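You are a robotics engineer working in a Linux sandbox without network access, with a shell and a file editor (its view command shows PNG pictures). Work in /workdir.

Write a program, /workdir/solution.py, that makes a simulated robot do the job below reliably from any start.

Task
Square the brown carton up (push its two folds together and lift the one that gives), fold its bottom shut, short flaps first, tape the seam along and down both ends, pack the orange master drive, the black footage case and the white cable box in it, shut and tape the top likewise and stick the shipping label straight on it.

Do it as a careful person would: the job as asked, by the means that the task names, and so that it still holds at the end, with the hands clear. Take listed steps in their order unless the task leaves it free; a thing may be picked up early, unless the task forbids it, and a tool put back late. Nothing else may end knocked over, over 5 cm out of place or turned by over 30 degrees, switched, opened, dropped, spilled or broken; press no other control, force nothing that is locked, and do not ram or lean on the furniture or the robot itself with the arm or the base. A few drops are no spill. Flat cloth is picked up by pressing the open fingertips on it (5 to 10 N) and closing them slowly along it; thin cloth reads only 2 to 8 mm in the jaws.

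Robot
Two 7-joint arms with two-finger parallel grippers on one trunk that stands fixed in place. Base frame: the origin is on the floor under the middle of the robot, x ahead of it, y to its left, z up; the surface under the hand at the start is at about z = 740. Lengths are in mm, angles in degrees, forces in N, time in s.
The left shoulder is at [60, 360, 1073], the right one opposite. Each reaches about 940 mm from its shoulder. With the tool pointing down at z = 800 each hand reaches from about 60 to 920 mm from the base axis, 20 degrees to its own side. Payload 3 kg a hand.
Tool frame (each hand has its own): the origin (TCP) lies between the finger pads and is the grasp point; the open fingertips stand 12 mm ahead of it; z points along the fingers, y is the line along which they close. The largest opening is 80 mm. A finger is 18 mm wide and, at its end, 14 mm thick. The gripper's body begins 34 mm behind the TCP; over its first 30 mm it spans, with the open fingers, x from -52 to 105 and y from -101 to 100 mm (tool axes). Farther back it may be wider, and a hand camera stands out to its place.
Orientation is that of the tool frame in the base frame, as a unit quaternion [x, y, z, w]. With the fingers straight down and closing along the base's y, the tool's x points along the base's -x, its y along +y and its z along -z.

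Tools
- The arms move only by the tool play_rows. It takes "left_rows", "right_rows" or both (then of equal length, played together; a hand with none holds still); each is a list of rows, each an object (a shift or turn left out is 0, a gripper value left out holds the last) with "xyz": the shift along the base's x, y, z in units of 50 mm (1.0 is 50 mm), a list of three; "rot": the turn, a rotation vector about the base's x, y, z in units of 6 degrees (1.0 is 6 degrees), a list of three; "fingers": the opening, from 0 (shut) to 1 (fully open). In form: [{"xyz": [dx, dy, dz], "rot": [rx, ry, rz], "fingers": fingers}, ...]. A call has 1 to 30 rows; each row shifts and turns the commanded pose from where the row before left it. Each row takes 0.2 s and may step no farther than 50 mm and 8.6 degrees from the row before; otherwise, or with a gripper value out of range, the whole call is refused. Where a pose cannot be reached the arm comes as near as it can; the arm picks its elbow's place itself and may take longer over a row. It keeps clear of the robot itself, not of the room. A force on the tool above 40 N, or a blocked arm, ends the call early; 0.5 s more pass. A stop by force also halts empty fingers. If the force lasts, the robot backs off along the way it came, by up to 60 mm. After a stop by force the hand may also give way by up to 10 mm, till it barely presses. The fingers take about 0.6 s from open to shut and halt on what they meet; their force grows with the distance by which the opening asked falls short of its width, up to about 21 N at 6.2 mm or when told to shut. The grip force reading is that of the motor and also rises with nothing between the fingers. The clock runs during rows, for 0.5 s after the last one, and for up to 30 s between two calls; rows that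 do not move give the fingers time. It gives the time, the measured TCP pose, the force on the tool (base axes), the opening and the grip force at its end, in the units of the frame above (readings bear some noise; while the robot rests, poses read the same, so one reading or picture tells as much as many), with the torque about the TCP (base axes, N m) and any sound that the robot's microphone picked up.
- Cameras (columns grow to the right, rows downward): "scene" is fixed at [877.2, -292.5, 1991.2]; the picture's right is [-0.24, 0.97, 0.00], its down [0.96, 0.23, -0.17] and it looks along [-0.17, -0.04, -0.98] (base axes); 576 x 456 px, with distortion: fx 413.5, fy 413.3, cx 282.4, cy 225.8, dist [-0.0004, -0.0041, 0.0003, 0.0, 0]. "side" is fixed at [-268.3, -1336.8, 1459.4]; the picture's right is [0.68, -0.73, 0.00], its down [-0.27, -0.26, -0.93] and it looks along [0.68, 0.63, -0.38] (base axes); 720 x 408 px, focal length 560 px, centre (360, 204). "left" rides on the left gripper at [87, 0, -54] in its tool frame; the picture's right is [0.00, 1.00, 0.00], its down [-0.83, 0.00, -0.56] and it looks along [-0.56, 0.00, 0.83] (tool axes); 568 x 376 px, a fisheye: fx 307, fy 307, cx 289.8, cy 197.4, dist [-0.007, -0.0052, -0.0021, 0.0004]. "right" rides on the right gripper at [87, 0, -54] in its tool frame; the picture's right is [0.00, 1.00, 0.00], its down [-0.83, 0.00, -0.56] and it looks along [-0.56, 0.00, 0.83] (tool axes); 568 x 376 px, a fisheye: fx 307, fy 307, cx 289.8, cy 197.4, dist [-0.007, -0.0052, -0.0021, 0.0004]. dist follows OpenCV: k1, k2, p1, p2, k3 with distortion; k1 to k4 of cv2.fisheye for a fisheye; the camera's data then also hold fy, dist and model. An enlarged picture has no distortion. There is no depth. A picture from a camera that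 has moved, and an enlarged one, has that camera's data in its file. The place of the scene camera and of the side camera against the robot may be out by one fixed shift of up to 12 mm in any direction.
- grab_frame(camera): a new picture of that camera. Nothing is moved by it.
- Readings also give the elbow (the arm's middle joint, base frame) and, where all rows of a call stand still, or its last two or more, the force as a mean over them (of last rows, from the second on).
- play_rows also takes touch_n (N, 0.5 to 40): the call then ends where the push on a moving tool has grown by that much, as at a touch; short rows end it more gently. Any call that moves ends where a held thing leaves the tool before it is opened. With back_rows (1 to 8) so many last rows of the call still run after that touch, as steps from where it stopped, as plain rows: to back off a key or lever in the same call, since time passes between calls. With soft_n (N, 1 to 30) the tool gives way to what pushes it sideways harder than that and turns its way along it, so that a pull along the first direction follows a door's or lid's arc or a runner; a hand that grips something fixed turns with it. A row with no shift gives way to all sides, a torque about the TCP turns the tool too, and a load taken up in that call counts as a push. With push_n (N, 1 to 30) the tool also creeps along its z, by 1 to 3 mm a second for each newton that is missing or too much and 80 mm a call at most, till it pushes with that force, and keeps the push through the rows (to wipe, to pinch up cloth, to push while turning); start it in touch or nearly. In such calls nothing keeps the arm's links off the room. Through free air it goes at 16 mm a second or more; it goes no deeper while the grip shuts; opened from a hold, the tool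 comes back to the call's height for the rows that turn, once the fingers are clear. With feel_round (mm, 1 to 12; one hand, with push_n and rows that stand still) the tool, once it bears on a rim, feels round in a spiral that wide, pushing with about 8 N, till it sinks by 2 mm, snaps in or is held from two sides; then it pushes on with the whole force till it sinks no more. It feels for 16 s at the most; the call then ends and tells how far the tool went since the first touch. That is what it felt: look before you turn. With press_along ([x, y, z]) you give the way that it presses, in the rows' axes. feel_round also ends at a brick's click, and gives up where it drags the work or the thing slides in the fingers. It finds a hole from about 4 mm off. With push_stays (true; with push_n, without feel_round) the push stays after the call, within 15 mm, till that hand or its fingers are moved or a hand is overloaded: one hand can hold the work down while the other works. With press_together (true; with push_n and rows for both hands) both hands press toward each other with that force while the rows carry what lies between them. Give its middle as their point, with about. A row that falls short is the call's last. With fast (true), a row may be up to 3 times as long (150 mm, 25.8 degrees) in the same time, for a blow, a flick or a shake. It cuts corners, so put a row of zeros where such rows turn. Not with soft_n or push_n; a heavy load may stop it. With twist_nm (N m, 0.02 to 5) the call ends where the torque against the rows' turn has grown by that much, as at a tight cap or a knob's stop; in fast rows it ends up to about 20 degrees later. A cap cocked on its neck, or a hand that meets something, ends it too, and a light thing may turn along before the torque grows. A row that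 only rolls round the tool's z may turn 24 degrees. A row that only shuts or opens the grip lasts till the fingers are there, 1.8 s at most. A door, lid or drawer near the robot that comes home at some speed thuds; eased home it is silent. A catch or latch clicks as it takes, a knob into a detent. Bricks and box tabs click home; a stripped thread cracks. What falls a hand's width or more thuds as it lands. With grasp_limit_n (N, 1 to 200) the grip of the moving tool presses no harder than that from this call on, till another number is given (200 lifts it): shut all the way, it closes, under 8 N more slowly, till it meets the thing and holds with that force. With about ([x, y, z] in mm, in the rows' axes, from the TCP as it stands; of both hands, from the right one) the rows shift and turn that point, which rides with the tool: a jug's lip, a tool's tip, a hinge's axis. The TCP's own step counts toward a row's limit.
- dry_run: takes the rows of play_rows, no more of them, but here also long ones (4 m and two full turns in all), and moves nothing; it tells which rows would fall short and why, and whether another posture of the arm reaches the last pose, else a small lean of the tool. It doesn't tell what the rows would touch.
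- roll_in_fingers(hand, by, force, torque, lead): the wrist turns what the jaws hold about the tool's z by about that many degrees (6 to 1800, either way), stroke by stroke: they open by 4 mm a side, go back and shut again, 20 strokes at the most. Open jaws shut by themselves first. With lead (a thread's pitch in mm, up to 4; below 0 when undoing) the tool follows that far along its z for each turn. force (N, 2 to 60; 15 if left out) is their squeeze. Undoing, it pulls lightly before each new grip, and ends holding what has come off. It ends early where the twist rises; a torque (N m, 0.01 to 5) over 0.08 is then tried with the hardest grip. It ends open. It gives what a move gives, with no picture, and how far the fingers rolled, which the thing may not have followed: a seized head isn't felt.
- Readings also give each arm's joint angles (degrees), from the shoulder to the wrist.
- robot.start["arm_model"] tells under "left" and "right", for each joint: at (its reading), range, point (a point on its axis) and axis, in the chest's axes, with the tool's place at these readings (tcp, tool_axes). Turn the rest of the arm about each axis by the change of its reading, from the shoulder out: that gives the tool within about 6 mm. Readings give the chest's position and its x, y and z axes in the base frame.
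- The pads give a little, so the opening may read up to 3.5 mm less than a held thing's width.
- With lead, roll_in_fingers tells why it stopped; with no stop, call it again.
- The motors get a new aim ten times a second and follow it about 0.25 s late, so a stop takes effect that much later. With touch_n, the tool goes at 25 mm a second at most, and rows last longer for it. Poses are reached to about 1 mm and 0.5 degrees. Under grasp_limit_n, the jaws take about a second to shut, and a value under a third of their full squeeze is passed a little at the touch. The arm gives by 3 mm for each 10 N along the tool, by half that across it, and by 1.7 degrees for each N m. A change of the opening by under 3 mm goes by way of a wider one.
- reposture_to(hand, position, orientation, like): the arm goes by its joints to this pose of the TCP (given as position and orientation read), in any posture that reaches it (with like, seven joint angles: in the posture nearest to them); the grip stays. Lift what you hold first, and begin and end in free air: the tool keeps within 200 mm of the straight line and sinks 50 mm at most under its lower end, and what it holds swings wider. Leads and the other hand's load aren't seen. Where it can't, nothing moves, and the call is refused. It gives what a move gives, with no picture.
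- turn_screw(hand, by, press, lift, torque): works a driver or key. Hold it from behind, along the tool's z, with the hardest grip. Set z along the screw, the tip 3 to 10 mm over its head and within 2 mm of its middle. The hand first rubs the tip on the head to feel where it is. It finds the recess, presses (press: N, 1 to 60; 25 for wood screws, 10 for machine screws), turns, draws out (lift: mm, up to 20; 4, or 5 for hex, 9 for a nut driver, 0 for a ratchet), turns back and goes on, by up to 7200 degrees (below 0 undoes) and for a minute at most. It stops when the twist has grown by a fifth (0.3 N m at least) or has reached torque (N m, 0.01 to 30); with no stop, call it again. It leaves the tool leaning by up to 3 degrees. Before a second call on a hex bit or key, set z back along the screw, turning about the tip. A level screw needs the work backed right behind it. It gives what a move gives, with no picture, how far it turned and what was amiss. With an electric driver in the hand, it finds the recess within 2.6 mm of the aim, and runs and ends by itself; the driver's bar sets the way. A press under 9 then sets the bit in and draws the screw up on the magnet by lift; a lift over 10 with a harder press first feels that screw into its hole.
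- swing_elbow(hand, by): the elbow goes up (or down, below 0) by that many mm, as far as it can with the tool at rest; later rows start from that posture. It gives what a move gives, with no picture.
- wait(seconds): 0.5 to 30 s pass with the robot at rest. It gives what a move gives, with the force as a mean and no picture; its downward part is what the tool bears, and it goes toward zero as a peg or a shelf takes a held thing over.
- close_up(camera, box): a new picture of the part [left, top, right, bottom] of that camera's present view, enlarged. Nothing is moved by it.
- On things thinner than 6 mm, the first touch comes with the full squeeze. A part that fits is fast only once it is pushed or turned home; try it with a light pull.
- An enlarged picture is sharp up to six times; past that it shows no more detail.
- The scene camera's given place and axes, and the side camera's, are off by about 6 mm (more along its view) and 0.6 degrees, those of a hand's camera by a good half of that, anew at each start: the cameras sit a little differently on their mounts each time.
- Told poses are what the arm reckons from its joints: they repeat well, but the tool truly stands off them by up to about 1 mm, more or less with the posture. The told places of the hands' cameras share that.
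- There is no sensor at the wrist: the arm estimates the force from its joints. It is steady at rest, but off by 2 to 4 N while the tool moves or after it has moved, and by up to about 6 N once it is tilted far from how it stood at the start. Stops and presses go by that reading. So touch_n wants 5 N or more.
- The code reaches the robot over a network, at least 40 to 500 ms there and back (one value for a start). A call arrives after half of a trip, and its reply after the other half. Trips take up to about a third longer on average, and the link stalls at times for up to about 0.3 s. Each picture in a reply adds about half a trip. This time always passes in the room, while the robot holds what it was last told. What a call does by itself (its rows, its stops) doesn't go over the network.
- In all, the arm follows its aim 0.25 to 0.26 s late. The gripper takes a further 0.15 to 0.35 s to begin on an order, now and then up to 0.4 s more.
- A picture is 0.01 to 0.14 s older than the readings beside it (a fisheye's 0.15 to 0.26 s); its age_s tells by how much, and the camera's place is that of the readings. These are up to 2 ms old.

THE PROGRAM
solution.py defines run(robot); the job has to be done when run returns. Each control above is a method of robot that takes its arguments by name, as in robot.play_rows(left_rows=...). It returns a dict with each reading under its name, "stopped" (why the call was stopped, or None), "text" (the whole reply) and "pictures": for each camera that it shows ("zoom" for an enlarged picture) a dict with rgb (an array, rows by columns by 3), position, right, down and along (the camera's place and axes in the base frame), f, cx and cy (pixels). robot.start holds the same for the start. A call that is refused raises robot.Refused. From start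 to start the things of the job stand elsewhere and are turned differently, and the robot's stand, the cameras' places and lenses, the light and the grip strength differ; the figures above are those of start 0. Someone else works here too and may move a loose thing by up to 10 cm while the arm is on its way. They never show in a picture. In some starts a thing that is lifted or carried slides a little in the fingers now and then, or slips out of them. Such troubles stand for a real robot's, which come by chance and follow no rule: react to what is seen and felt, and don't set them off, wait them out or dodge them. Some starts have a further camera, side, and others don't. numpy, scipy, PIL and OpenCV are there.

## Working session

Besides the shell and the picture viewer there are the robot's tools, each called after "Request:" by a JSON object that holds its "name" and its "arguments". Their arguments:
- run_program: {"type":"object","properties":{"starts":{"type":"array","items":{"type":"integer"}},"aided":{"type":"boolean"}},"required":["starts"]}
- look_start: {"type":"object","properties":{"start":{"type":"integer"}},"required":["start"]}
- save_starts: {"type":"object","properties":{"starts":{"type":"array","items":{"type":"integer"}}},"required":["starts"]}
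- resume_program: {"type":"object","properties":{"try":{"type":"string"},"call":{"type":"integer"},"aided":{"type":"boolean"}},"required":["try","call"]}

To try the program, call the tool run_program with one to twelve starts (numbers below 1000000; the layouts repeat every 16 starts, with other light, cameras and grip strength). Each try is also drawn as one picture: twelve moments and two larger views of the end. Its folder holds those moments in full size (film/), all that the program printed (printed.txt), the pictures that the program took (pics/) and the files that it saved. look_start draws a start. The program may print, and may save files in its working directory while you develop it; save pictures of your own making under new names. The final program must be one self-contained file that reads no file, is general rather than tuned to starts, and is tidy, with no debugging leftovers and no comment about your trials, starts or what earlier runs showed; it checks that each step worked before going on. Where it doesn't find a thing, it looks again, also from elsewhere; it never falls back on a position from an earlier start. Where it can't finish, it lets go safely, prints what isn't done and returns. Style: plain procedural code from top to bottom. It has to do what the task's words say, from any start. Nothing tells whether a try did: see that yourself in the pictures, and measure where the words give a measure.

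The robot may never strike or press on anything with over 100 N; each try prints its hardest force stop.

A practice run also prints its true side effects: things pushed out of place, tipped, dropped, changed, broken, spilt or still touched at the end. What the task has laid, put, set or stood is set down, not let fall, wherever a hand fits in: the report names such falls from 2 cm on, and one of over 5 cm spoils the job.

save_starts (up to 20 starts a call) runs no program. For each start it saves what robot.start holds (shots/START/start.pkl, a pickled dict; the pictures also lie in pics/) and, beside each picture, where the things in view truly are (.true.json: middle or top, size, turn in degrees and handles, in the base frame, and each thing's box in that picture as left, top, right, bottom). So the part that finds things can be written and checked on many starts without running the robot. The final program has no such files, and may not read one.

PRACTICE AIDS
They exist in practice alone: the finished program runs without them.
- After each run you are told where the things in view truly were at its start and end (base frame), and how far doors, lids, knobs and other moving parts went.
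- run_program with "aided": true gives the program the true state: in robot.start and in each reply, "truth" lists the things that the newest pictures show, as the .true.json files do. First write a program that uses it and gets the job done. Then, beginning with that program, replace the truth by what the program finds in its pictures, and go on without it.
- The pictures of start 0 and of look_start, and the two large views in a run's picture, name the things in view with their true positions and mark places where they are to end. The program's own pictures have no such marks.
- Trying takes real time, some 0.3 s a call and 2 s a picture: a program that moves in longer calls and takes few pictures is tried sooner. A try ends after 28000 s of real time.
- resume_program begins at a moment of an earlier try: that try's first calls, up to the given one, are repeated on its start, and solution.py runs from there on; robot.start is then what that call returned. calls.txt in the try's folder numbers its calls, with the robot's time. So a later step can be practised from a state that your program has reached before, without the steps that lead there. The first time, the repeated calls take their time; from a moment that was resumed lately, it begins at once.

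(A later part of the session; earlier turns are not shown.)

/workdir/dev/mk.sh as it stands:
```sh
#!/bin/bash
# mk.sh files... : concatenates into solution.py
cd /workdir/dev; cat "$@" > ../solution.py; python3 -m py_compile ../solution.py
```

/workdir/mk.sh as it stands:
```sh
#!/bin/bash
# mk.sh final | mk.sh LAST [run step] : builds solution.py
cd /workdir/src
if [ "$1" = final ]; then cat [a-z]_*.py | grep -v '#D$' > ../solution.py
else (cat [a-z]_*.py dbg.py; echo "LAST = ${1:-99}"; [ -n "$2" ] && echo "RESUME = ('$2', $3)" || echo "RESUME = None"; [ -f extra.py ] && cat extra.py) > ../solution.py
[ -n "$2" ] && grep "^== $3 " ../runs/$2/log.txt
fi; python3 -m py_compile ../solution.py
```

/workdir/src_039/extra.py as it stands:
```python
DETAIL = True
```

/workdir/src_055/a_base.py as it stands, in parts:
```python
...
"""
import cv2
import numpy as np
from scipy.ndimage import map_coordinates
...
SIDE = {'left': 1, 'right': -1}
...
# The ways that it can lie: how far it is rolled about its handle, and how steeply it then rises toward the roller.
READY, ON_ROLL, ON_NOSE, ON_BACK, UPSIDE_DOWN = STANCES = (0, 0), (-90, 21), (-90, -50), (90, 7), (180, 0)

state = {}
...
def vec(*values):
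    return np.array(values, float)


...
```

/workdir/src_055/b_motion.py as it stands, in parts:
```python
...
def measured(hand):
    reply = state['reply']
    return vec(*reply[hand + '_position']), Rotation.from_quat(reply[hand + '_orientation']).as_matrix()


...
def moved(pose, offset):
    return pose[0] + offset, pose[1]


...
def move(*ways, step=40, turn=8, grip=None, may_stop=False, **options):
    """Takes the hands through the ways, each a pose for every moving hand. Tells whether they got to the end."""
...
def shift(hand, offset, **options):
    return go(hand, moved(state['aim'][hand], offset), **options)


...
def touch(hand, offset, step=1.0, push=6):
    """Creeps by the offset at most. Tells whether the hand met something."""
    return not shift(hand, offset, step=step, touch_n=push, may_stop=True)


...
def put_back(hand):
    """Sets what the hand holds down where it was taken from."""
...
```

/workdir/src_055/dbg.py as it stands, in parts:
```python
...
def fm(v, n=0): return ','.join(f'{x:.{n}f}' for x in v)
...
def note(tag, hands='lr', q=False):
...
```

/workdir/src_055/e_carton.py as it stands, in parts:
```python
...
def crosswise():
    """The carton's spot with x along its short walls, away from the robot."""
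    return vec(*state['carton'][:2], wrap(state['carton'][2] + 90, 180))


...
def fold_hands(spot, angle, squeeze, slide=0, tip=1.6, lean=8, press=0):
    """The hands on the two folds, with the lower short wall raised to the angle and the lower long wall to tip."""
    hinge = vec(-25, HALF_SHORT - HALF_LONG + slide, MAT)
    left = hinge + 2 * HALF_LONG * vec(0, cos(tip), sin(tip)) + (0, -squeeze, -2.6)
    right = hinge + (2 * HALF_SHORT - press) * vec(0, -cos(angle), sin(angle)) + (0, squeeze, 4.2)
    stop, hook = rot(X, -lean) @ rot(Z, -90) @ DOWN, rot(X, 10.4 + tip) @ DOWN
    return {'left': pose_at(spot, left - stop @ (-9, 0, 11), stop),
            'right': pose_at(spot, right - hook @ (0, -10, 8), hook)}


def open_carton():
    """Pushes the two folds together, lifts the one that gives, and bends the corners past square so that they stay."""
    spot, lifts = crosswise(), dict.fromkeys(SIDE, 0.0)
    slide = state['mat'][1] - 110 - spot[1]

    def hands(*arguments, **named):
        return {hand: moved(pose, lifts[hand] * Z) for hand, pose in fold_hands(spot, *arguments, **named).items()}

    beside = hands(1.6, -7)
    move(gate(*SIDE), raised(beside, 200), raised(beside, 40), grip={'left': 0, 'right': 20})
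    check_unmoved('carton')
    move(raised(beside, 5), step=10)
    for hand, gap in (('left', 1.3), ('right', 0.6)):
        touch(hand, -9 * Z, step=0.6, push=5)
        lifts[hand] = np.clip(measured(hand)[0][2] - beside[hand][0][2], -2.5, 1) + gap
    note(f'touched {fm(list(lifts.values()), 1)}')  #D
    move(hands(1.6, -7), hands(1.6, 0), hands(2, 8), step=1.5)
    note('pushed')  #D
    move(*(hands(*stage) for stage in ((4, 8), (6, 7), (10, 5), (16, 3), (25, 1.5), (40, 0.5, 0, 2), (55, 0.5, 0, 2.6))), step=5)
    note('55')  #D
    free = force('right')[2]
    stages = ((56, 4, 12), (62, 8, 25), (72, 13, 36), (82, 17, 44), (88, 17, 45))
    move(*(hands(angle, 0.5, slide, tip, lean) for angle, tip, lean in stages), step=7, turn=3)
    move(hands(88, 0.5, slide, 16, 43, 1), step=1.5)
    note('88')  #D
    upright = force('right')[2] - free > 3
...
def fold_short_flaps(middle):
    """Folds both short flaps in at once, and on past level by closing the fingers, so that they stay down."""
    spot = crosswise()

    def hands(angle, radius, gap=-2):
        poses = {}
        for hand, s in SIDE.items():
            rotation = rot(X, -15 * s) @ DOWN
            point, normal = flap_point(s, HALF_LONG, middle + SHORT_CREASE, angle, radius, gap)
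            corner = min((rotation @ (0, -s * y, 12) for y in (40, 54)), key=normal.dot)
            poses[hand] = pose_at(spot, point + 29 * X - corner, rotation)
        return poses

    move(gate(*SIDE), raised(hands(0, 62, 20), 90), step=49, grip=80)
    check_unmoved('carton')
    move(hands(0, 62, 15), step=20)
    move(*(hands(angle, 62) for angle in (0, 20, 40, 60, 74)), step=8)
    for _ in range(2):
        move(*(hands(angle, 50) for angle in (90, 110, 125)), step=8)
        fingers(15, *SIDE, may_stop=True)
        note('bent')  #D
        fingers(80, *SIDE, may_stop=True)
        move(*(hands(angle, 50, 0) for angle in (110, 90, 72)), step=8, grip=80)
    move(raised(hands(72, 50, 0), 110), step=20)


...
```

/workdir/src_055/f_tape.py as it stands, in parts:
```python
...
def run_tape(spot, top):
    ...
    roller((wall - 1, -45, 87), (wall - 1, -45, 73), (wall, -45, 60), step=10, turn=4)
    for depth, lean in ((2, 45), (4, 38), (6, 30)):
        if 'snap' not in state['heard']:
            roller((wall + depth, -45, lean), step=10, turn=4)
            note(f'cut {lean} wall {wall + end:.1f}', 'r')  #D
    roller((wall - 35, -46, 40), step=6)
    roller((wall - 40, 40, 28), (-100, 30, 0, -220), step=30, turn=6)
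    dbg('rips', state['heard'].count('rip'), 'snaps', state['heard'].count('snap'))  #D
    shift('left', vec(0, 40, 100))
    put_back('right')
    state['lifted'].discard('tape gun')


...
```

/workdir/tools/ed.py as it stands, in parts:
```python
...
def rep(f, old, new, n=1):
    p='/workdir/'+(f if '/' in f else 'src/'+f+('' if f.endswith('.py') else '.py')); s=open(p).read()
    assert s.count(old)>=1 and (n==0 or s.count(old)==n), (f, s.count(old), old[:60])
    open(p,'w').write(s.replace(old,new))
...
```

```bash
cd /workdir && cat src/g_pack.py src/h_label.py
```

```text
# ---------------------------------------------------------------- packing

def holding(spot, top):
    """The left hand's pose on an item whose top is at that height. Its lean keeps the wrist above the carton's flaps."""
    return pose_at(spot, (10, 0, top - 1), rot(Y, 6) @ DOWN)


def item_grasp(name, spot, blocks):
    """The room that the better of the two grasps across an item's width leaves the hand, and that grasp."""
    _, width, height = ITEMS[name]['size']
    poses = [holding((*spot[:2], yaw), ground(spot) + height)
             for yaw in wrap(spot[2] + 60, 180) - 60 + np.array([0, 180, -180]) if -165 < yaw < 65]
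    return max(((min(clearance(hand_points(pose, width + 18), blocks), 15), pose) for pose in poses), key=lambda way: way[0])


def check_item(name):
    """Raises unless the left hand's camera shows the item at its spot, or a second search has borne that spot out."""
    spot = state['items'][name]
    match = likeness(name, look('left'), spot, item_top(name, spot), 10)
    dbg(f'   hand sees {match:.2f}')  #D
    if match < 0.56 and not near(spot, state['doubted'], 4, 4):
        state['doubted'] = spot
        raise Unfinished(f'the {name} is not where it was found')


def hover(name, pose, width):
    """Takes the left hand to just above the pose, and checks that the item is still there."""
    move(gate('left'), step=49, grip=width)
    swing_to('left', moved(pose, 260 * Z))
    go('left', moved(pose, 65 * Z), moved(pose, 60 * Z))
    check_item(name)


def overhead(pose):
    """The upright hand above the pose, high enough to carry an item over the flaps."""
    return vec(*pose[0][:2], CARRY_Z), pose[1] @ rot(Y, -4)


def carry_item(name, start, *way):
    """Picks an item up, takes it along the way and sets it down by feel at the way's end."""
    _, width, height = ITEMS[name]['size']
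    hover(name, start, width + 18)
    go('left', start, step=10)
    grasp('left', name, width, width + 12)
    state['lifted'].add(name)
    go('left', overhead(start), way[0], step=30, turn=6)
    note('over', 'l', q=True)  #D
    call('swing_elbow', hand='left', by=150)
    note('swung', 'l', q=True)  #D
    check_unmoved('carton')
    go('left', *way[1:-1], moved(way[-1], 14 * Z), step=9)
    note('low', 'l', q=True)  #D
    touch('left', (TABLE + height - 3 - measured('left')[0][2]) * Z)
    note('down', 'l')  #D
    fingers(width + 12, 'left')
    del state['held']['left']
    shift('left', 30 * Z, step=8)
    go('left', *way[-2::-1], step=15)


def drag_item(name, end, blocks):
    """Presses on an item with the shut fingers and slides it to the end spot."""
    start, height = state['items'][name], ITEMS[name]['size'][2]

    def press(spot, yaw, lean):
        return by_tips(at(spot, (ground(spot) + height + 9 * abs(sin(lean))) * Z), rot(Z, yaw) @ rot(Y, lean) @ DOWN)

    yaw, lean = max(((yaw, lean) for lean in (0, -12, 20, 35) for yaw in (0, -30, 30, -60, -90, 60, -120, -150)),
                    key=lambda how: min(15, *(clearance(hand_points(press(spot, *how), 0), blocks) for spot in np.linspace(start, end, 3))))
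    dbg('drag', name, start, end, yaw, lean)  #D
    first = press(start, yaw, lean)
    hover(name, first, 0)
    go('left', moved(first, 7 * Z), step=12)
    require(touch('left', -14 * Z, step=0.8, push=5), f'the {name} was not felt')
    level = (measured('left')[0][2] - first[0][2] - 1.5) * Z
    go('left', *(moved(press(spot, yaw, lean), level) for spot in np.linspace(start, end, 5)), step=8)
    note('dragged', 'l')  #D
    shift('left', 200 * Z)


def move_item_aside(name, keep_off, standing=()):
    """Takes an item to the nearest place that is off the blocks and leaves room to grasp it; drags it if it is hemmed in."""
    start, (length, width, _) = state['items'][name], ITEMS[name]['size']
    blocks = obstacles(name) + list(standing)
    free, pose = item_grasp(name, start, blocks)

    def release(end):
        return moved(pose, vec(*(end - start)[:2], ground(end) - ground(start)))

    def room(end):
        rim = rim_points(end, length, width)
        if not on_table(rim - 15 * X).all() or np.linalg.norm(end[:2] - SHOULDER['left']) > 720:
            return -999
        at_end = min(item_grasp(name, end, blocks + keep_off)[0], clearance(rim, blocks + keep_off) - 5, 18)
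        if free > 4:
            return min(at_end, clearance(hand_points(release(end), width + 18), blocks))
        on_the_way = min(clearance(rim_points(spot, length, width), blocks) for spot in np.linspace(start, end, 5)[1:])
        return at_end + 3 * min(item_grasp(name, end, blocks)[0] - 10, on_the_way, 5) - 20 * max(ground(end) - ground(start), 0)

    end = max((start + (distance * cos(angle), distance * sin(angle), 0)
               for distance in range(25, 400 if free > 4 else 180, 20) for angle in range(0, 360, 20)), key=room)
    dbg('spot', name, start, end, round(free), round(room(end)))  #D
    require(room(end) > -30, f'there is no room for the {name}')
    if free > 4:
        carry_item(name, pose, overhead(release(end)), release(end))
    else:
        drag_item(name, end, blocks)
    state['items'][name] = end


def items_on(blocks):
    return [name for name, spot in state['items'].items() if clearance(rim_points(spot, *ITEMS[name]['size'][:2]), blocks) < 3]


def carton_block(spot):
    return spot, 2 * (HALF_LONG + CARD), 2 * (HALF_SHORT + CARD), ON_BOTTOM + LONG_CREASE + FLAP


def packing_spot():
    """The spot on the mat, nearest to the work spot, where the left hand reaches the carton's floor."""
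    def merit(spot):
        room = clearance(rim_points(*carton_block(spot)[:3]), fixtures())
        return min(room, 40) - 3 * max(np.linalg.norm(spot[:2] - SHOULDER['left']) - 735, 0) - np.linalg.norm(spot - work_spot()) / 20

    return max((vec(*at(state['mat'], (x, y, 0))[:2], 32) for x in range(-75, 70, 5) for y in range(-30, 120, 5)), key=merit)


def stack_base():
    return MAT + CARD + sum(item['size'][2] for name, item in ITEMS.items() if name not in state['items'])


def way_in(name):
    """The left hand's poses from above the carton down to the item's place on the stack."""
    spot = lengthwise()
    release = holding((*at(spot, -12 * Y)[:2], spot[2] - 90), stack_base() + ITEMS[name]['size'][2])
    entry = overhead(moved(release, rot(Z, spot[2]) @ (0, -5, 0)))
    return entry, moved(entry, -130 * Z), release


def is_packed(name):
    """Looks into the carton: the orange item shows by its colour, the others as more grey and less orange than before."""
    go('left', way_in(name)[0], step=49, may_stop=True)
    floor = [(x, y, MAT + 30) for x in range(-118, 119, 2) for y in range(-84, 85, 2)]
    colours = sample(look('left'), 'saturated', at(state['carton'], floor))
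    colours -= np.median(colours)
    orange, grey = 4 * np.sum(colours > 0.33), 4 * np.sum(colours < -0.17)
    dbg('   inside', orange, grey - orange - state['greyness'])  #D
    packed = orange > 1200 if ITEMS[name]['tone'] == 'warm' else grey - orange > state['greyness'] + 2000
    if packed:
        state['greyness'] = grey - orange
        del state['items'][name]
    return packed


def pack_item(name):
    """Stacks an item in the middle of the carton, where the short flaps swing clear of it."""
    target = packing_spot()
    if 'carry' in state['begun']:
        find_carton(standing_shape(ON_BOTTOM))
        move(gate('left'), {'left': moved(way_in(name)[0], 60 * Z)}, step=49, may_stop=True)
        if is_packed(name):
            return
    for _ in range(7):
        find_carton(standing_shape(ON_BOTTOM))
        find_label()
        find_items()
        spot = lengthwise()
        arrived = near(spot, target, 10, 8)
        route = [carton_block(step) for step in np.linspace(spot, target, 1 if arrived else 4)]
        free, pose = item_grasp(name, state['items'][name], obstacles(name) + route[-1:])
        in_the_way = ([] if arrived else items_on(route)) + ([] if free > 4 else [name])
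        if in_the_way:
            move_item_aside(in_the_way[0], route, route[:1])
        elif not arrived:
            slide_carton(ON_BOTTOM, target)
        else:
            state['begun'].add('carry')
            carry_item(name, pose, *way_in(name))
            return require(is_packed(name), f'the {name} does not show in the carton')
    raise Unfinished(f'there is no room to grasp the {name}')

# ---------------------------------------------------------------- labelling

LABEL_GRIP = rot(Y, -90) @ rot(Z, -90) @ DOWN


def label_pose(spot, x, y, z, pitch, in_hand=(-4, 0, 0)):
    """The left hand's pose that has the label's near edge at (x, y, z) of the spot and the label pitched down ahead."""
    axes = rot(Y, pitch) @ rot(Z, -in_hand[2])
    return pose_at(spot, vec(x, y, z) - axes @ (*in_hand[:2], 0), axes @ LABEL_GRIP)


def carry_label(*poses, **options):
    """Paper is too thin for the hand to feel surely, so a stop for its loss is passed over, and a look decides."""
    for pose in poses:
        require(any(go('left', pose, may_stop=True, **options) for _ in range(4)), 'the left hand was stopped')


def held_label_shape(droop):
    """The label in the fingers: its tab is held flat, and the rest hangs from it by the angle."""
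    length, width = LABEL_SIZE
    crease, rest = (LABEL_TAB - length / 2) * X, length - LABEL_TAB
    return [crease + (block(rest, width, 0) + rest / 2 * X) @ rot(Y, droop).T, crease + block(LABEL_TAB, width, 0) - LABEL_TAB / 2 * X]


def take_label():
    """Pinches the label's free end and peels it off the feeder. Gives the spot of its near edge in the fingers."""
    find_label()
    spot, edge = state['label'], -LABEL_SIZE[0] / 2
    move(gate('left'), step=49, grip=24)
    reposture('left', label_pose(spot, edge - 40, 0, LABEL_Z + 170, 45), (29, 35, -1, 111, -109, 21, 41))
    go('left', label_pose(spot, edge - 35, 0, LABEL_Z + 14, 45), step=25)
    go('left', label_pose(spot, edge - 10, 0, LABEL_Z + 9, 45), label_pose(spot, edge + 8, 0, LABEL_Z + 9, 45), step=5)
    note('under', 'l', q=True)  #D
    go('left', label_pose(spot, edge + LABEL_TAB * (1 - cos(45)), 0, LABEL_Z + LABEL_TAB * sin(45), 45), step=3, grip=14)
    grasp('left', 'label', 1, 24)
    dbg_label()  #D
    carry_label(label_pose(spot, edge - 40, 0, LABEL_Z + 75, 45), label_pose(spot, edge - 105, 0, LABEL_Z + 115, 30), step=8)
    note('peeled', 'l', q=True)  #D
    position, rotation = measured('left')
    axes = rotation @ LABEL_GRIP.T
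    view = look_closer(look(), position + 53 * axes[:, 0], 110)
    view = dict(view, position=(view['position'] - position) @ axes, axes=axes.T @ view['axes'])
    guesses = [(53 * cos(yaw), 53 * sin(yaw), yaw, droop) for yaw in range(-20, 21, 4) for droop in (10, 20, 30)]
    seen, contrast = fit_outline(view, 'bright', held_label_shape, guesses, (4, 1.5))
    dbg('in hand', seen, contrast); dbg_label()  #D
    require(contrast > 0.15, 'the label is not in the hand')
    return (*at(seen, edge * X)[:2], seen[2])


def lay_label(spot, top):
    """Lays the label on the spot, far end first, and pins that end with the right hand while the left one lets go."""
    in_hand, far, rest = take_label(), LABEL_SIZE[0] / 2, LABEL_SIZE[0] - LABEL_TAB

    def held(slope, pitch, back=0, up=0):
        """The label's far end on the carton, its tab pitched and the rest sloping by these angles."""
        return label_pose(spot, far - rest * cos(slope) - LABEL_TAB * cos(pitch) - back, 0,
                          top + rest * sin(slope) + LABEL_TAB * sin(pitch) + up, pitch, in_hand)

    carry_label(held(45, 30, up=50), step=20)
    check_unmoved('carton')
    carry_label(held(45, 30, up=8), step=20)
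    carry_label(held(45, 30), held(30, 37), held(15, 44), held(0, 50), step=3, turn=2)
    note('laid', 'l', q=True); dbg_label()  #D
    pin = pose_at(spot, *by_tips(vec(far - 14, -15, top + 7), rot(Y, 10) @ rot(X, 45) @ rot(Z, -90) @ DOWN))
    move(gate('right'), {'right': moved(pin, vec(0, -80, 80))}, {'right': moved(pin, 15 * Z)}, grip=0)
    go('right', moved(pin, -3 * Z), step=3)
    note('tacked'); dbg_label()  #D
    carry_label(held(0, 50), grip=9)
    del state['held']['left']
    carry_label(held(0, 50, 20, 20), step=2)
    note('released'); dbg_label()  #D
    shift('left', vec(-20, 70, 100), may_stop=True)
    shift('right', 70 * Z)
    move(gate('left'), step=49, may_stop=True)


def press_label(spot, top):
    """Presses the label down with the right hand's fingertips, from end to end."""
    def dab(x, height):
        return pose_at(spot, *by_tips(vec(x, 0, top + height), DOWN))

    places = np.linspace(1, -1, 7) * (LABEL_SIZE[0] / 2 - 12)
    go('right', dab(places[0], 50), dab(places[0], 12), grip=30)
    go('right', *(dab(x, height) for x in places for height in (8, -3.5, -3.5, -3.5, 8)), step=4)
    shift('right', 150 * Z)


def stick_label():
    """Sticks the label lengthwise on one top flap, with the carton where the left wrist passes the right shoulder."""
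    def place():
        return vec(*at(lengthwise(), 43 * Y)[:2], lengthwise()[2])

    shut, top = standing_shape(ON_BOTTOM, 90, 90), ON_BOTTOM + LONG_CREASE + CARD / 2
    find_carton(shut)
    if state['carton'][0] < 535:
        shove_carton(ON_BOTTOM, vec(min(state['mat'][0] + 55, 590), min(work_spot()[1], -280), 0))
        find_carton(shut)
    lay_label(place(), top)
    press_label(place(), top)
    find_carton(shut)
    view = look_closer(look(), at(place(), top * Z), 100)
    match, turn = max((likeness('label', view, place() + (0, 0, turn), top, 30), turn) for turn in range(-20, 21))
    dbg('label match', round(match, 2), turn); dbg_label()  #D
    require(match > 0.5 and abs(turn) < 6, 'the label is not straight on the carton')
```

```bash
cd /workdir && grep -h "pushed" runs/05[0-9]_*/log.txt runs/060_*/log.txt runs/047_*/log.txt | cut -c1-170 | head -30; cat src/dbg.py; cat tools/sum.sh
```

```text
[92] pushed |l 497,-122,758 d1,6,-1 e0.8 F-2,16,3 |r 498,-531,764 d0,-6,1 e0.9 F2,-15,-0 o23  
[33] pushed |l 508,-90,757 d2,7,-2 F-2,16,3 |r 506,-500,765 d1,-6,2 F0,-15,-1 o24  
[69] pushed |l 445,-71,757 d0,7,-2 F1,20,2 |r 450,-481,765 d1,-6,1 F0,-18,-1 o24  
[32] pushed |l 555,-6,757 d2,8,-1 F-1,17,2 |r 557,-417,765 d0,-7,1 e0.8 F-0,-15,-1 o22  
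[68] pushed |l 444,-73,757 d0,7,-1 e0.8 F-5,20,3 |r 451,-483,765 d0,-6,1 e1.0 F1,-17,-0 o23  
[49] pushed |l 541,40,757 d1,7,-2 F1,15,-0 |r 538,-370,764 d1,-7,1 F0,-13,-1 o22  
[32] pushed |l 601,12,757 d2,7,-2 F0,16,0 |r 594,-398,763 d-1,-7,0 F0,-15,-2 o22  
[50] pushed |l 591,-19,757 d2,7,-1 F-1,14,1 |r 583,-429,764 d-0,-7,1 F1,-15,0 o23  
[49] pushed |l 547,19,757 d1,7,-2 F-1,15,2 |r 547,-392,765 d1,-7,1 F-1,-15,-1 o22  
[32] pushed |l 500,-55,757 d1,7,-2 F1,18,2 |r 502,-464,764 d0,-6,1 F1,-15,-1 o22  
[33] pushed |l 508,-107,758 d2,7,-1 F-2,16,2 |r 506,-517,764 d-0,-7,1 e0.8 F1,-16,-0 o22  
[33] pushed |l 509,-91,758 d2,7,-1 e0.9 F-2,16,3 |r 502,-501,765 d-0,-7,1 F1,-16,1 o22  
[33] pushed |l 510,-106,757 d2,8,-1 F-2,21,5 |r 504,-517,764 d-1,-7,1 e1.1 F0,-17,-1 o22  
[90] pushed |l 498,-121,758 d2,7,-2 F-3,15,2 |r 497,-530,764 d0,-6,1 e0.8 F-0,-13,1 o23  
[33] pushed |l 507,-90,757 d1,7,-2 F-2,18,3 |r 506,-500,765 d1,-7,2 e0.9 F-2,-14,0 o24  
[69] pushed |l 444,-71,758 d0,7,-1 e0.8 F1,17,3 |r 449,-481,765 d0,-6,1 F-1,-16,-1 o24  
[32] pushed |l 554,-6,757 d1,8,-2 F-0,17,2 |r 556,-417,765 d1,-7,1 F-0,-16,0 o22  
[68] pushed |l 445,-73,758 d0,7,-1 e0.8 F-2,18,2 |r 450,-483,765 d0,-7,1 e0.8 F-0,-17,0 o23  
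[49] pushed |l 540,42,757 d2,7,-1 F1,15,2 |r 538,-369,764 d1,-7,1 F0,-13,-0 o22  
[32] pushed |l 599,12,757 d1,7,-1 F-1,15,1 |r 595,-397,763 d-1,-6,0 F-0,-14,-1 o22  
[37] pushed |l 558,-54,757 d2,7,-1 F-2,17,1 |r 554,-464,764 d0,-6,1 F-1,-15,-1 o22  
[32] pushed |l 633,-53,757 d2,7,-2 F0,12,1 |r 631,-463,764 d0,-7,1 F0,-14,-0 o23  


# ================= development aids
import pickle, os, time
np.set_printoptions(precision=1, suppress=True, linewidth=220)
D = {'truth': {}, 'fresh': set(), 'base': 0, 'n': 0, 'fits': 0, 't0': time.time()}
def fm(v, n=0): return ','.join(f'{x:.{n}f}' for x in v)
def dbg(*a):
    with open('log.txt', 'a') as f: print(*a, file=f)
def dbg_reply(control, r):
    D['n'] += 1
    if r.get('truth'):
        D['fresh'] = {t['name'] for t in r['truth']}
        for t in r['truth']:
            D['truth'][t['name']] = t
            if 'carton' not in t['name'] and 'centre' in t:
                was = D.setdefault('was', {}).setdefault(t['name'], (t['centre'], D['n'])); d = np.subtract(t['centre'], was[0])
                inhand = any(np.linalg.norm(np.subtract(r.get(h + '_position', state['reply'][h + '_position']), t['centre'])) < 70 for h in state['held'])
                if np.linalg.norm(d) > 3.5 and not inhand: dbg(f"   [{was[1]}-{D['n']}] SHIFTED {t['name']} by {fm(d)} to {fm(t['centre'])} yaw {t.get('yaw')} tilt {t.get('tilt')}")
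                D['was'][t['name']] = (t['centre'] if np.linalg.norm(d) > 3.5 else was[0], D['n'])
    for h in SIDE:
        q = r.get(h + '_joint angles'); flip = q is not None and abs(q[2]) > 85
        if flip and not D.get('flip' + h): dbg(f"   [{D['n']}] FLIP {h} q{fm(q)} at {fm(r[h + '_position'])}")
        if q is not None: D['flip' + h] = flip
    extra = {k: v for k, v in r.items() if not k.startswith(('left_', 'right_', 'chest', 'left joints', 'right joints', 'stop', 'hardest press')) and k not in ('text', 'time', 'truth', 'pictures') and not (k == 'heard' and not v.replace('rip', '').strip(', '))}
    if extra and control not in ('grab_frame', 'close_up'): dbg(f"   [{D['n']}] extra", str(extra)[:230])
    if r.get('stopped') and 'changed by as much' not in r['stopped']: dbg(f"   [{D['n']}] STOP", r['stopped'][:120])
def tstr():
    T = D['truth']
    s = ' '.join(''.join(w[0] for w in n.split()[2:4]) + f"{T[n]['now']:.0f}" for n in sorted(D['fresh']) if 'now' in T[n] and 'carton' in n and abs(T[n]['now']) > 2.5 and n.split()[2:] not in (['back', 'wall'], ['left', 'wall']))
    return s
def note(tag, hands='lr', q=False):
    r = state['reply']; out = f"[{D['n']}] {tag}"
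    for h in hands:
        h = {'l': 'left', 'r': 'right'}[h]
        p, R = measured(h); e = Rotation.from_matrix(R @ state['aim'][h][1].T).magnitude() * 57.3; d = p - state['aim'][h][0]
        out += f" |{h[0]} {fm(p)}" + (f" d{fm(d)}" if np.abs(d).max() > 1.5 else '') + (f" e{e:.1f}" if e > .8 else '') + f" F{fm(force(h))}" + (f" o{opening(h):.0f}" if 0.5 < opening(h) < 79 else '')
        if q: out += ' q' + fm(r[h + '_joint angles'])
    n = state['heard'].count('rip')
    dbg(out, tstr(), f'rip{n}' if n and 'right' in state['held'] else '')
def dbg_fit(view, shape, v, c):
    im = np.ascontiguousarray(view['rgb'][..., ::-1])
    for p in shape(*v[3:]): cv2.polylines(im, [(cv2.convexHull(project(view, at(v, p)).astype(np.float32)) * 16).astype(np.int32)], True, (255, 255, 0), 1, cv2.LINE_AA, 4)
    cv2.putText(im, f"{D['n']} {c:.2f}", (5, 25), 0, .8, (255, 0, 255), 2)
    cv2.imwrite(f"fit{D['n']:03d}.jpg", im); D['view'] = view
def true_carton():
    T = D['truth']; F = D['fresh']
    for a, b in (('brown carton', 'brown carton back wall'), ('brown carton left wall', 'brown carton right wall')):
        if a in F and b in F: return (np.array(T[a]['centre']) + T[b]['centre']) / 2
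def dbg_carton(view, shape, fit, cs):
    t = true_carton(); T = D['truth']; dbg_fit(view, shape, fit, max(cs))
    s = f" err {fm(fit[:2] - t[:2], 1)} z{t[2]:.0f}" if t is not None else ''
    if 'brown carton' in D['fresh']: s += f" yaw {T['brown carton']['yaw']}"
    for n in ITEMS:
        if n in D['fresh'] and n not in state['items']: s += f" {n[:2]}:{fm(within(fit, T[n]['centre']))}/{wrap(T[n]['yaw'] - fit[2], 180):.0f}"
    dbg(f"[{D['n']}] carton {fm(fit, 1)} c{fm(cs, 2)}" + s, tstr())
def dbg_bared(n):
    if n > 3: dbg(f"   [{D['n']}] bared", n)
def dbg_item(name, spot, c):
    t = D['truth'].get(name) if name in D['fresh'] else None
    dbg(f"   {name[:5]} {fm(spot)} c{c:.2f}" + (f" err {fm(spot[:2] - t['centre'][:2], 1)},{wrap(spot[2] - t['yaw'] - 90, 180):.0f}" if t else ''))
def dbg_step(number, name):
    if RESUME and not D.get('resumed'):
        if number < RESUME[1]: return False
        saved, n = pickle.load(open(f'/workdir/runs/{RESUME[0]}/state{number}.pkl', 'rb'))
        state.update({k: v for k, v in saved.items() if k != 'lifted' or isinstance(v, set)}); D['n'] = n; D['resumed'] = True
    if number > LAST + 1: return False
    pickle.dump(({k: v for k, v in state.items() if k != 'robot'}, D['n']), open(f'state{number}.pkl', 'wb'))
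    dbg(f"== {number} {name} [call {D['n']}] t={state['reply'].get('time')} real={time.time() - D['t0']:.0f}")
    return number <= LAST
def dbg_crash(tag):
    import traceback, sys
    dbg(f"{tag} [{D['n']}]", repr(sys.exc_info()[1])[:200], ' < '.join(f'{f.name}:{f.lineno}' for f in traceback.extract_tb(sys.exc_info()[2])[::-1]))
    note('then', q=True); call('grab_frame', camera='side' if 'side' in state['robot'].start.get('pictures', {'side': 0}) else 'scene')
def dbg_label():
    call('close_up', camera='side', box=[200, 60, 520, 300]) if 'side' in D.setdefault('cams', state['robot'].start.get('pictures', {})) else call('grab_frame', camera='scene')
    t = D['truth'].get('shipping label')
    if t and 'shipping label' in D['fresh']: dbg('   label', {k: v for k, v in t.items() if k not in ('name', 'box', 'size', 'boxes')}, 'in carton', within(lengthwise(), t['centre']), round(wrap(t['yaw'] + 90 - lengthwise()[2], 180), 1))
def dbg_low(tag, value, usual):
    if value < usual: dbg(f"   [{D['n']}] LOW {tag} {value:.2f}")
def dbg_true(name):
    t = D['truth'].get(name) if name in D['fresh'] else None
    return f"true {fm(t['centre'])} yaw {t.get('yaw')} tilt {t.get('tilt')}" if t else ''
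def dbg_side():
    if 'side' in D.setdefault('cams', state['robot'].start.get('pictures', {})) or RESUME:
        try: v = look('side'); cv2.imwrite(f"side{D['n']:03d}.jpg", look_closer(v, vec(620, -450, 880), 300)['rgb'][..., ::-1])
        except state['robot'].Refused: pass
DETAIL = False
def dbg_gun(say=True):
    if not DETAIL: return ''
    if say: look('right')
    t = D['truth'].get('red tape gun')
    if 'red tape gun' not in D['fresh']: return ''
    p, R = measured('right'); c, h = ((np.array(v) - p) @ R @ DOWN for v in (t['centre'], t['handles'][0]))
    s = f"g{fm(c)} a{np.degrees(np.arctan2(*(c - h)[1::-1])) - 10.3:.0f},{np.degrees(np.arctan2(*(c - h)[2::-2])):.0f}"
    if say: dbg('  ', s)
    return s
def dbg_roller(stages, options, gun_pose, spot, top, reach):
    for st in stages:
        n = len(state['heard']); x, z, lean = st[:3]
        go('right', gun_pose(*st), **options); r = state['reply']
        p, R = measured('right'); g = within(spot, p + R @ DOWN.T @ reach) - top * Z
        if options['step'] < 20 or st is stages[-1]:
            dbg(f"[{D['n']}] {x - np.sign(x) * 123.6 * (abs(x) > 90):.0f},{z},{lean} d{g[0] - x:.1f},{g[2] - z:.1f} F{fm((force('right') @ rot(Z, spot[2]))[::2])} T{(vec(*r['right_wrist_torque']) @ rot(Z, spot[2]))[1]:.2f} o{opening('right'):.1f}", dbg_gun(False), 'b' + fm(within(spot, D['truth']['brown carton']['centre'])[:1]) if 'brown carton' in D['fresh'] else '', state['heard'][n:])
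#!/bin/bash
# sum.sh [run number] [extra grep]: troubles and last step of each start of a run
cd /workdir; n=${1:-$(ls runs | sort -V | tail -1 | cut -d_ -f1)}
for d in $(ls -d runs/${n}_* | sort -V); do echo "## $d $(grep '^==' $d/log.txt | tail -1)"; grep -E "STOP|CRASH|RETRY|extra \{'[^h]|thud|crack${2:+|$2}" $d/log.txt | cut -c1-210; done; date +%T
```

```bash
cd /workdir && cat tools/ed.py && cat > /tmp/e1.py <<'EOF'
from ed import *
rep('e_carton', "(0, -squeeze, -2.6)", "(0, -squeeze, -1.8)")
rep('e_carton', "(0, squeeze, 4.2)", "(0, squeeze, 3.6)")
rep('e_carton', """    spot, lifts = crosswise(), dict.fromkeys(SIDE, 0.0)
    slide = state['mat'][1] - 110 - spot[1]

    def hands(*arguments, **named):
        return {hand: moved(pose, lifts[hand] * Z) for hand, pose in fold_hands(spot, *arguments, **named).items()}

""", """    spot = crosswise()
    hands, slide = partial(fold_hands, spot), state['mat'][1] - 110 - spot[1]
""")
rep('e_carton', """    for hand, gap in (('left', 1.3), ('right', 0.6)):
        touch(hand, -9 * Z, step=0.6, push=5)
        lifts[hand] = np.clip(measured(hand)[0][2] - beside[hand][0][2], -2.5, 1) + gap
    note(f'touched {fm(list(lifts.values()), 1)}')  #D
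    move(hands(1.6, -7), hands(1.6, 0), hands(2, 8), step=1.5)
""", """    move(beside, step=0.6)
    note('beside')  #D
    move(hands(1.6, 0), hands(2, 8), step=1.5)
""")
rep('a_base', "import cv2\n", "from functools import partial\n\nimport cv2\n")
EOF
PYTHONPATH=tools:$PYTHONPATH python3 /tmp/e1.py; grep -h -B1 -A3 "no way there" runs/053_start31/log.txt | cut -c1-300; grep -n "reposture" runs/055_start100/calls.txt | head -0; cat runs/055_start100/printed.txt
```

```text
"""from ed import *: rep(file, old, new) / span(file, start, end, new)"""
def rep(f, old, new, n=1):
    p='/workdir/'+(f if '/' in f else 'src/'+f+('' if f.endswith('.py') else '.py')); s=open(p).read()
    assert s.count(old)>=1 and (n==0 or s.count(old)==n), (f, s.count(old), old[:60])
    open(p,'w').write(s.replace(old,new))
def span(f, start, end, new):
    p='/workdir/'+(f if '/' in f else 'src/'+f+('' if f.endswith('.py') else '.py')); s=open(p).read()
    a=s.index(start); b=s.index(end,a+1) if end else len(s)
    open(p,'w').write(s[:a]+new+s[b:])
rips 0 snaps 1
RETRY [397] Refused('it found no way there; nothing moved') _answer:53 < call:67 < call:103 < reposture:191 < put_back:248 < run_tape:1251 < tape_seam:1287 < succeeds:1603
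[397] then |l 530,-178,956 F-2,-0,1 o76 q7,36,44,106,-30,25,-4 |r 580,-515,1048 d2,1,0 F2,2,-3 o22 q-44,46,14,77,47,131,47 bb90 bt90 ft90 lt95 rt94 rw88 
[412] carton 558.1,-287.0,21.8,-2.2 c0.30,0.30 yaw -158.0 or:2,-11,758/-1 wh:1,-11,809/0 
[413] gun 0:578,-601,12 c0.32 -90:569,-584,26 c0.26 180:568,-575,29 c0.20 
An attempt to tape the top failed: it found no way there; nothing moved
Done: the carton is packed, taped and labelled.
```

```bash
cd /workdir && cat > /tmp/e2.py <<'EOF'
from ed import *
rep('f_tape', """    shift('left', vec(0, 40, 100))
    put_back('right')""", """    shift('left', vec(0, 40, 100))
    shift('left', vec(0, 250, 100), may_stop=True)
    put_back('right')""")
rep('a_base', "READY, ON_ROLL, ON_NOSE, ON_BACK, UPSIDE_DOWN = STANCES = (0, 0), (-90, 21), (-90, -50), (90, 7), (180, 0)",
 "READY, ON_ROLL, ON_NOSE, ON_BACK, UPSIDE_DOWN = (0, 0), (-90, 21), (-90, -50), (90, 7), (180, 0)\nSTANCES = READY, ON_ROLL, ON_NOSE, ON_BACK, UPSIDE_DOWN")
EOF
PYTHONPATH=tools:$PYTHONPATH python3 /tmp/e2.py; ./mk.sh 99; ls runs/055_start109 runs/055_start109/pics; cat tools/cams.py; cat tools/mont.py
```

```text
runs/055_start109:
calls.txt
film
film.png
pics
printed.txt
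solution.py

runs/055_start109/pics:
000_left.json
000_left.png
000_right.json
000_right.png
000_scene.json
000_scene.png
000_side.json
000_side.png
005_scene.json
005_scene.png
009_zoom.json
009_zoom.png
011_zoom.json
011_zoom.png
013_zoom.json
013_zoom.png
016_zoom.json
016_zoom.png
018_zoom.json
018_zoom.png
020_zoom.json
020_zoom.png
030_scene.json
030_scene.png
034_zoom.json
034_zoom.png
036_zoom.json
036_zoom.png
038_zoom.json
038_zoom.png
041_zoom.json
041_zoom.png
043_zoom.json
043_zoom.png
045_zoom.json
045_zoom.png
055_scene.json
055_scene.png
059_zoom.json
059_zoom.png
061_zoom.json
061_zoom.png
063_zoom.json
063_zoom.png
066_zoom.json
066_zoom.png
068_zoom.json
068_zoom.png
070_zoom.json
070_zoom.png
080_scene.json
080_scene.png
084_zoom.json
084_zoom.png
086_zoom.json
086_zoom.png
088_zoom.json
088_zoom.png
091_zoom.json
091_zoom.png
093_zoom.json
093_zoom.png
095_zoom.json
095_zoom.png
105_scene.json
105_scene.png
109_zoom.json
109_zoom.png
111_zoom.json
111_zoom.png
113_zoom.json
113_zoom.png
115_zoom.json
115_zoom.png
118_zoom.json
118_zoom.png
120_zoom.json
120_zoom.png
129_scene.json
129_scene.png
132_zoom.json
132_zoom.png
135_zoom.json
135_zoom.png
137_zoom.json
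137_zoom.png
139_zoom.json
139_zoom.png
141_zoom.json
141_zoom.png
143_zoom.json
143_zoom.png
"""scene camera places of all known starts: azimuth/elevation/distance from the mat"""
import json,glob,re,sys,os,numpy as np
seen={}
for f in glob.glob('/workdir/runs/*/pics/000_scene.json')+glob.glob('/workdir/shots/*/pics/*scene.json'):
    s=int(re.search(r'(?:start|shots/)(\d+)',f)[1]); seen[s]=f
rows=[]
for s,f in sorted(seen.items()):
    c=json.load(open(f.replace("scene",os.environ.get("CAM","scene")))); d=np.array(c['position'])-(580,-200,744)
    rows.append((round(np.degrees(np.arctan2(d[2],np.hypot(*d[:2])))),round(np.degrees(np.arctan2(d[1],d[0]))),s,round(np.linalg.norm(d),-1),os.path.exists(f.replace('scene','side'))))
lim=float(sys.argv[1]) if len(sys.argv)>1 else 99
print(len(rows)); print('; '.join(f"{s}:e{e} a{a} d{d:.0f}{'s' if side else ''}" for e,a,s,d,side in sorted(rows) if e<lim))
#!/usr/bin/env python3
"""mont.py out cols files... : montage"""
import sys
from PIL import Image, ImageDraw
out, cols = sys.argv[1], int(sys.argv[2]); fs = sys.argv[3:]
sc = 1.0
if fs[0].startswith('x'): sc=float(fs[0][1:]); fs=fs[1:]
ims=[Image.open(f).convert('RGB') for f in fs]
ims=[i.resize((int(i.width*sc),int(i.height*sc)),Image.LANCZOS) if sc!=1 else i for i in ims]
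w=max(i.width for i in ims); h=max(i.height for i in ims)
W=Image.new('RGB',(cols*w,((len(ims)+cols-1)//cols)*h))
for k,(i,f) in enumerate(zip(ims,fs)):
    ImageDraw.Draw(i).text((3,3),f.split('/')[-1][:-4],fill=(255,255,0))
    W.paste(i,((k%cols)*w,(k//cols)*h))
W.save(out)
```

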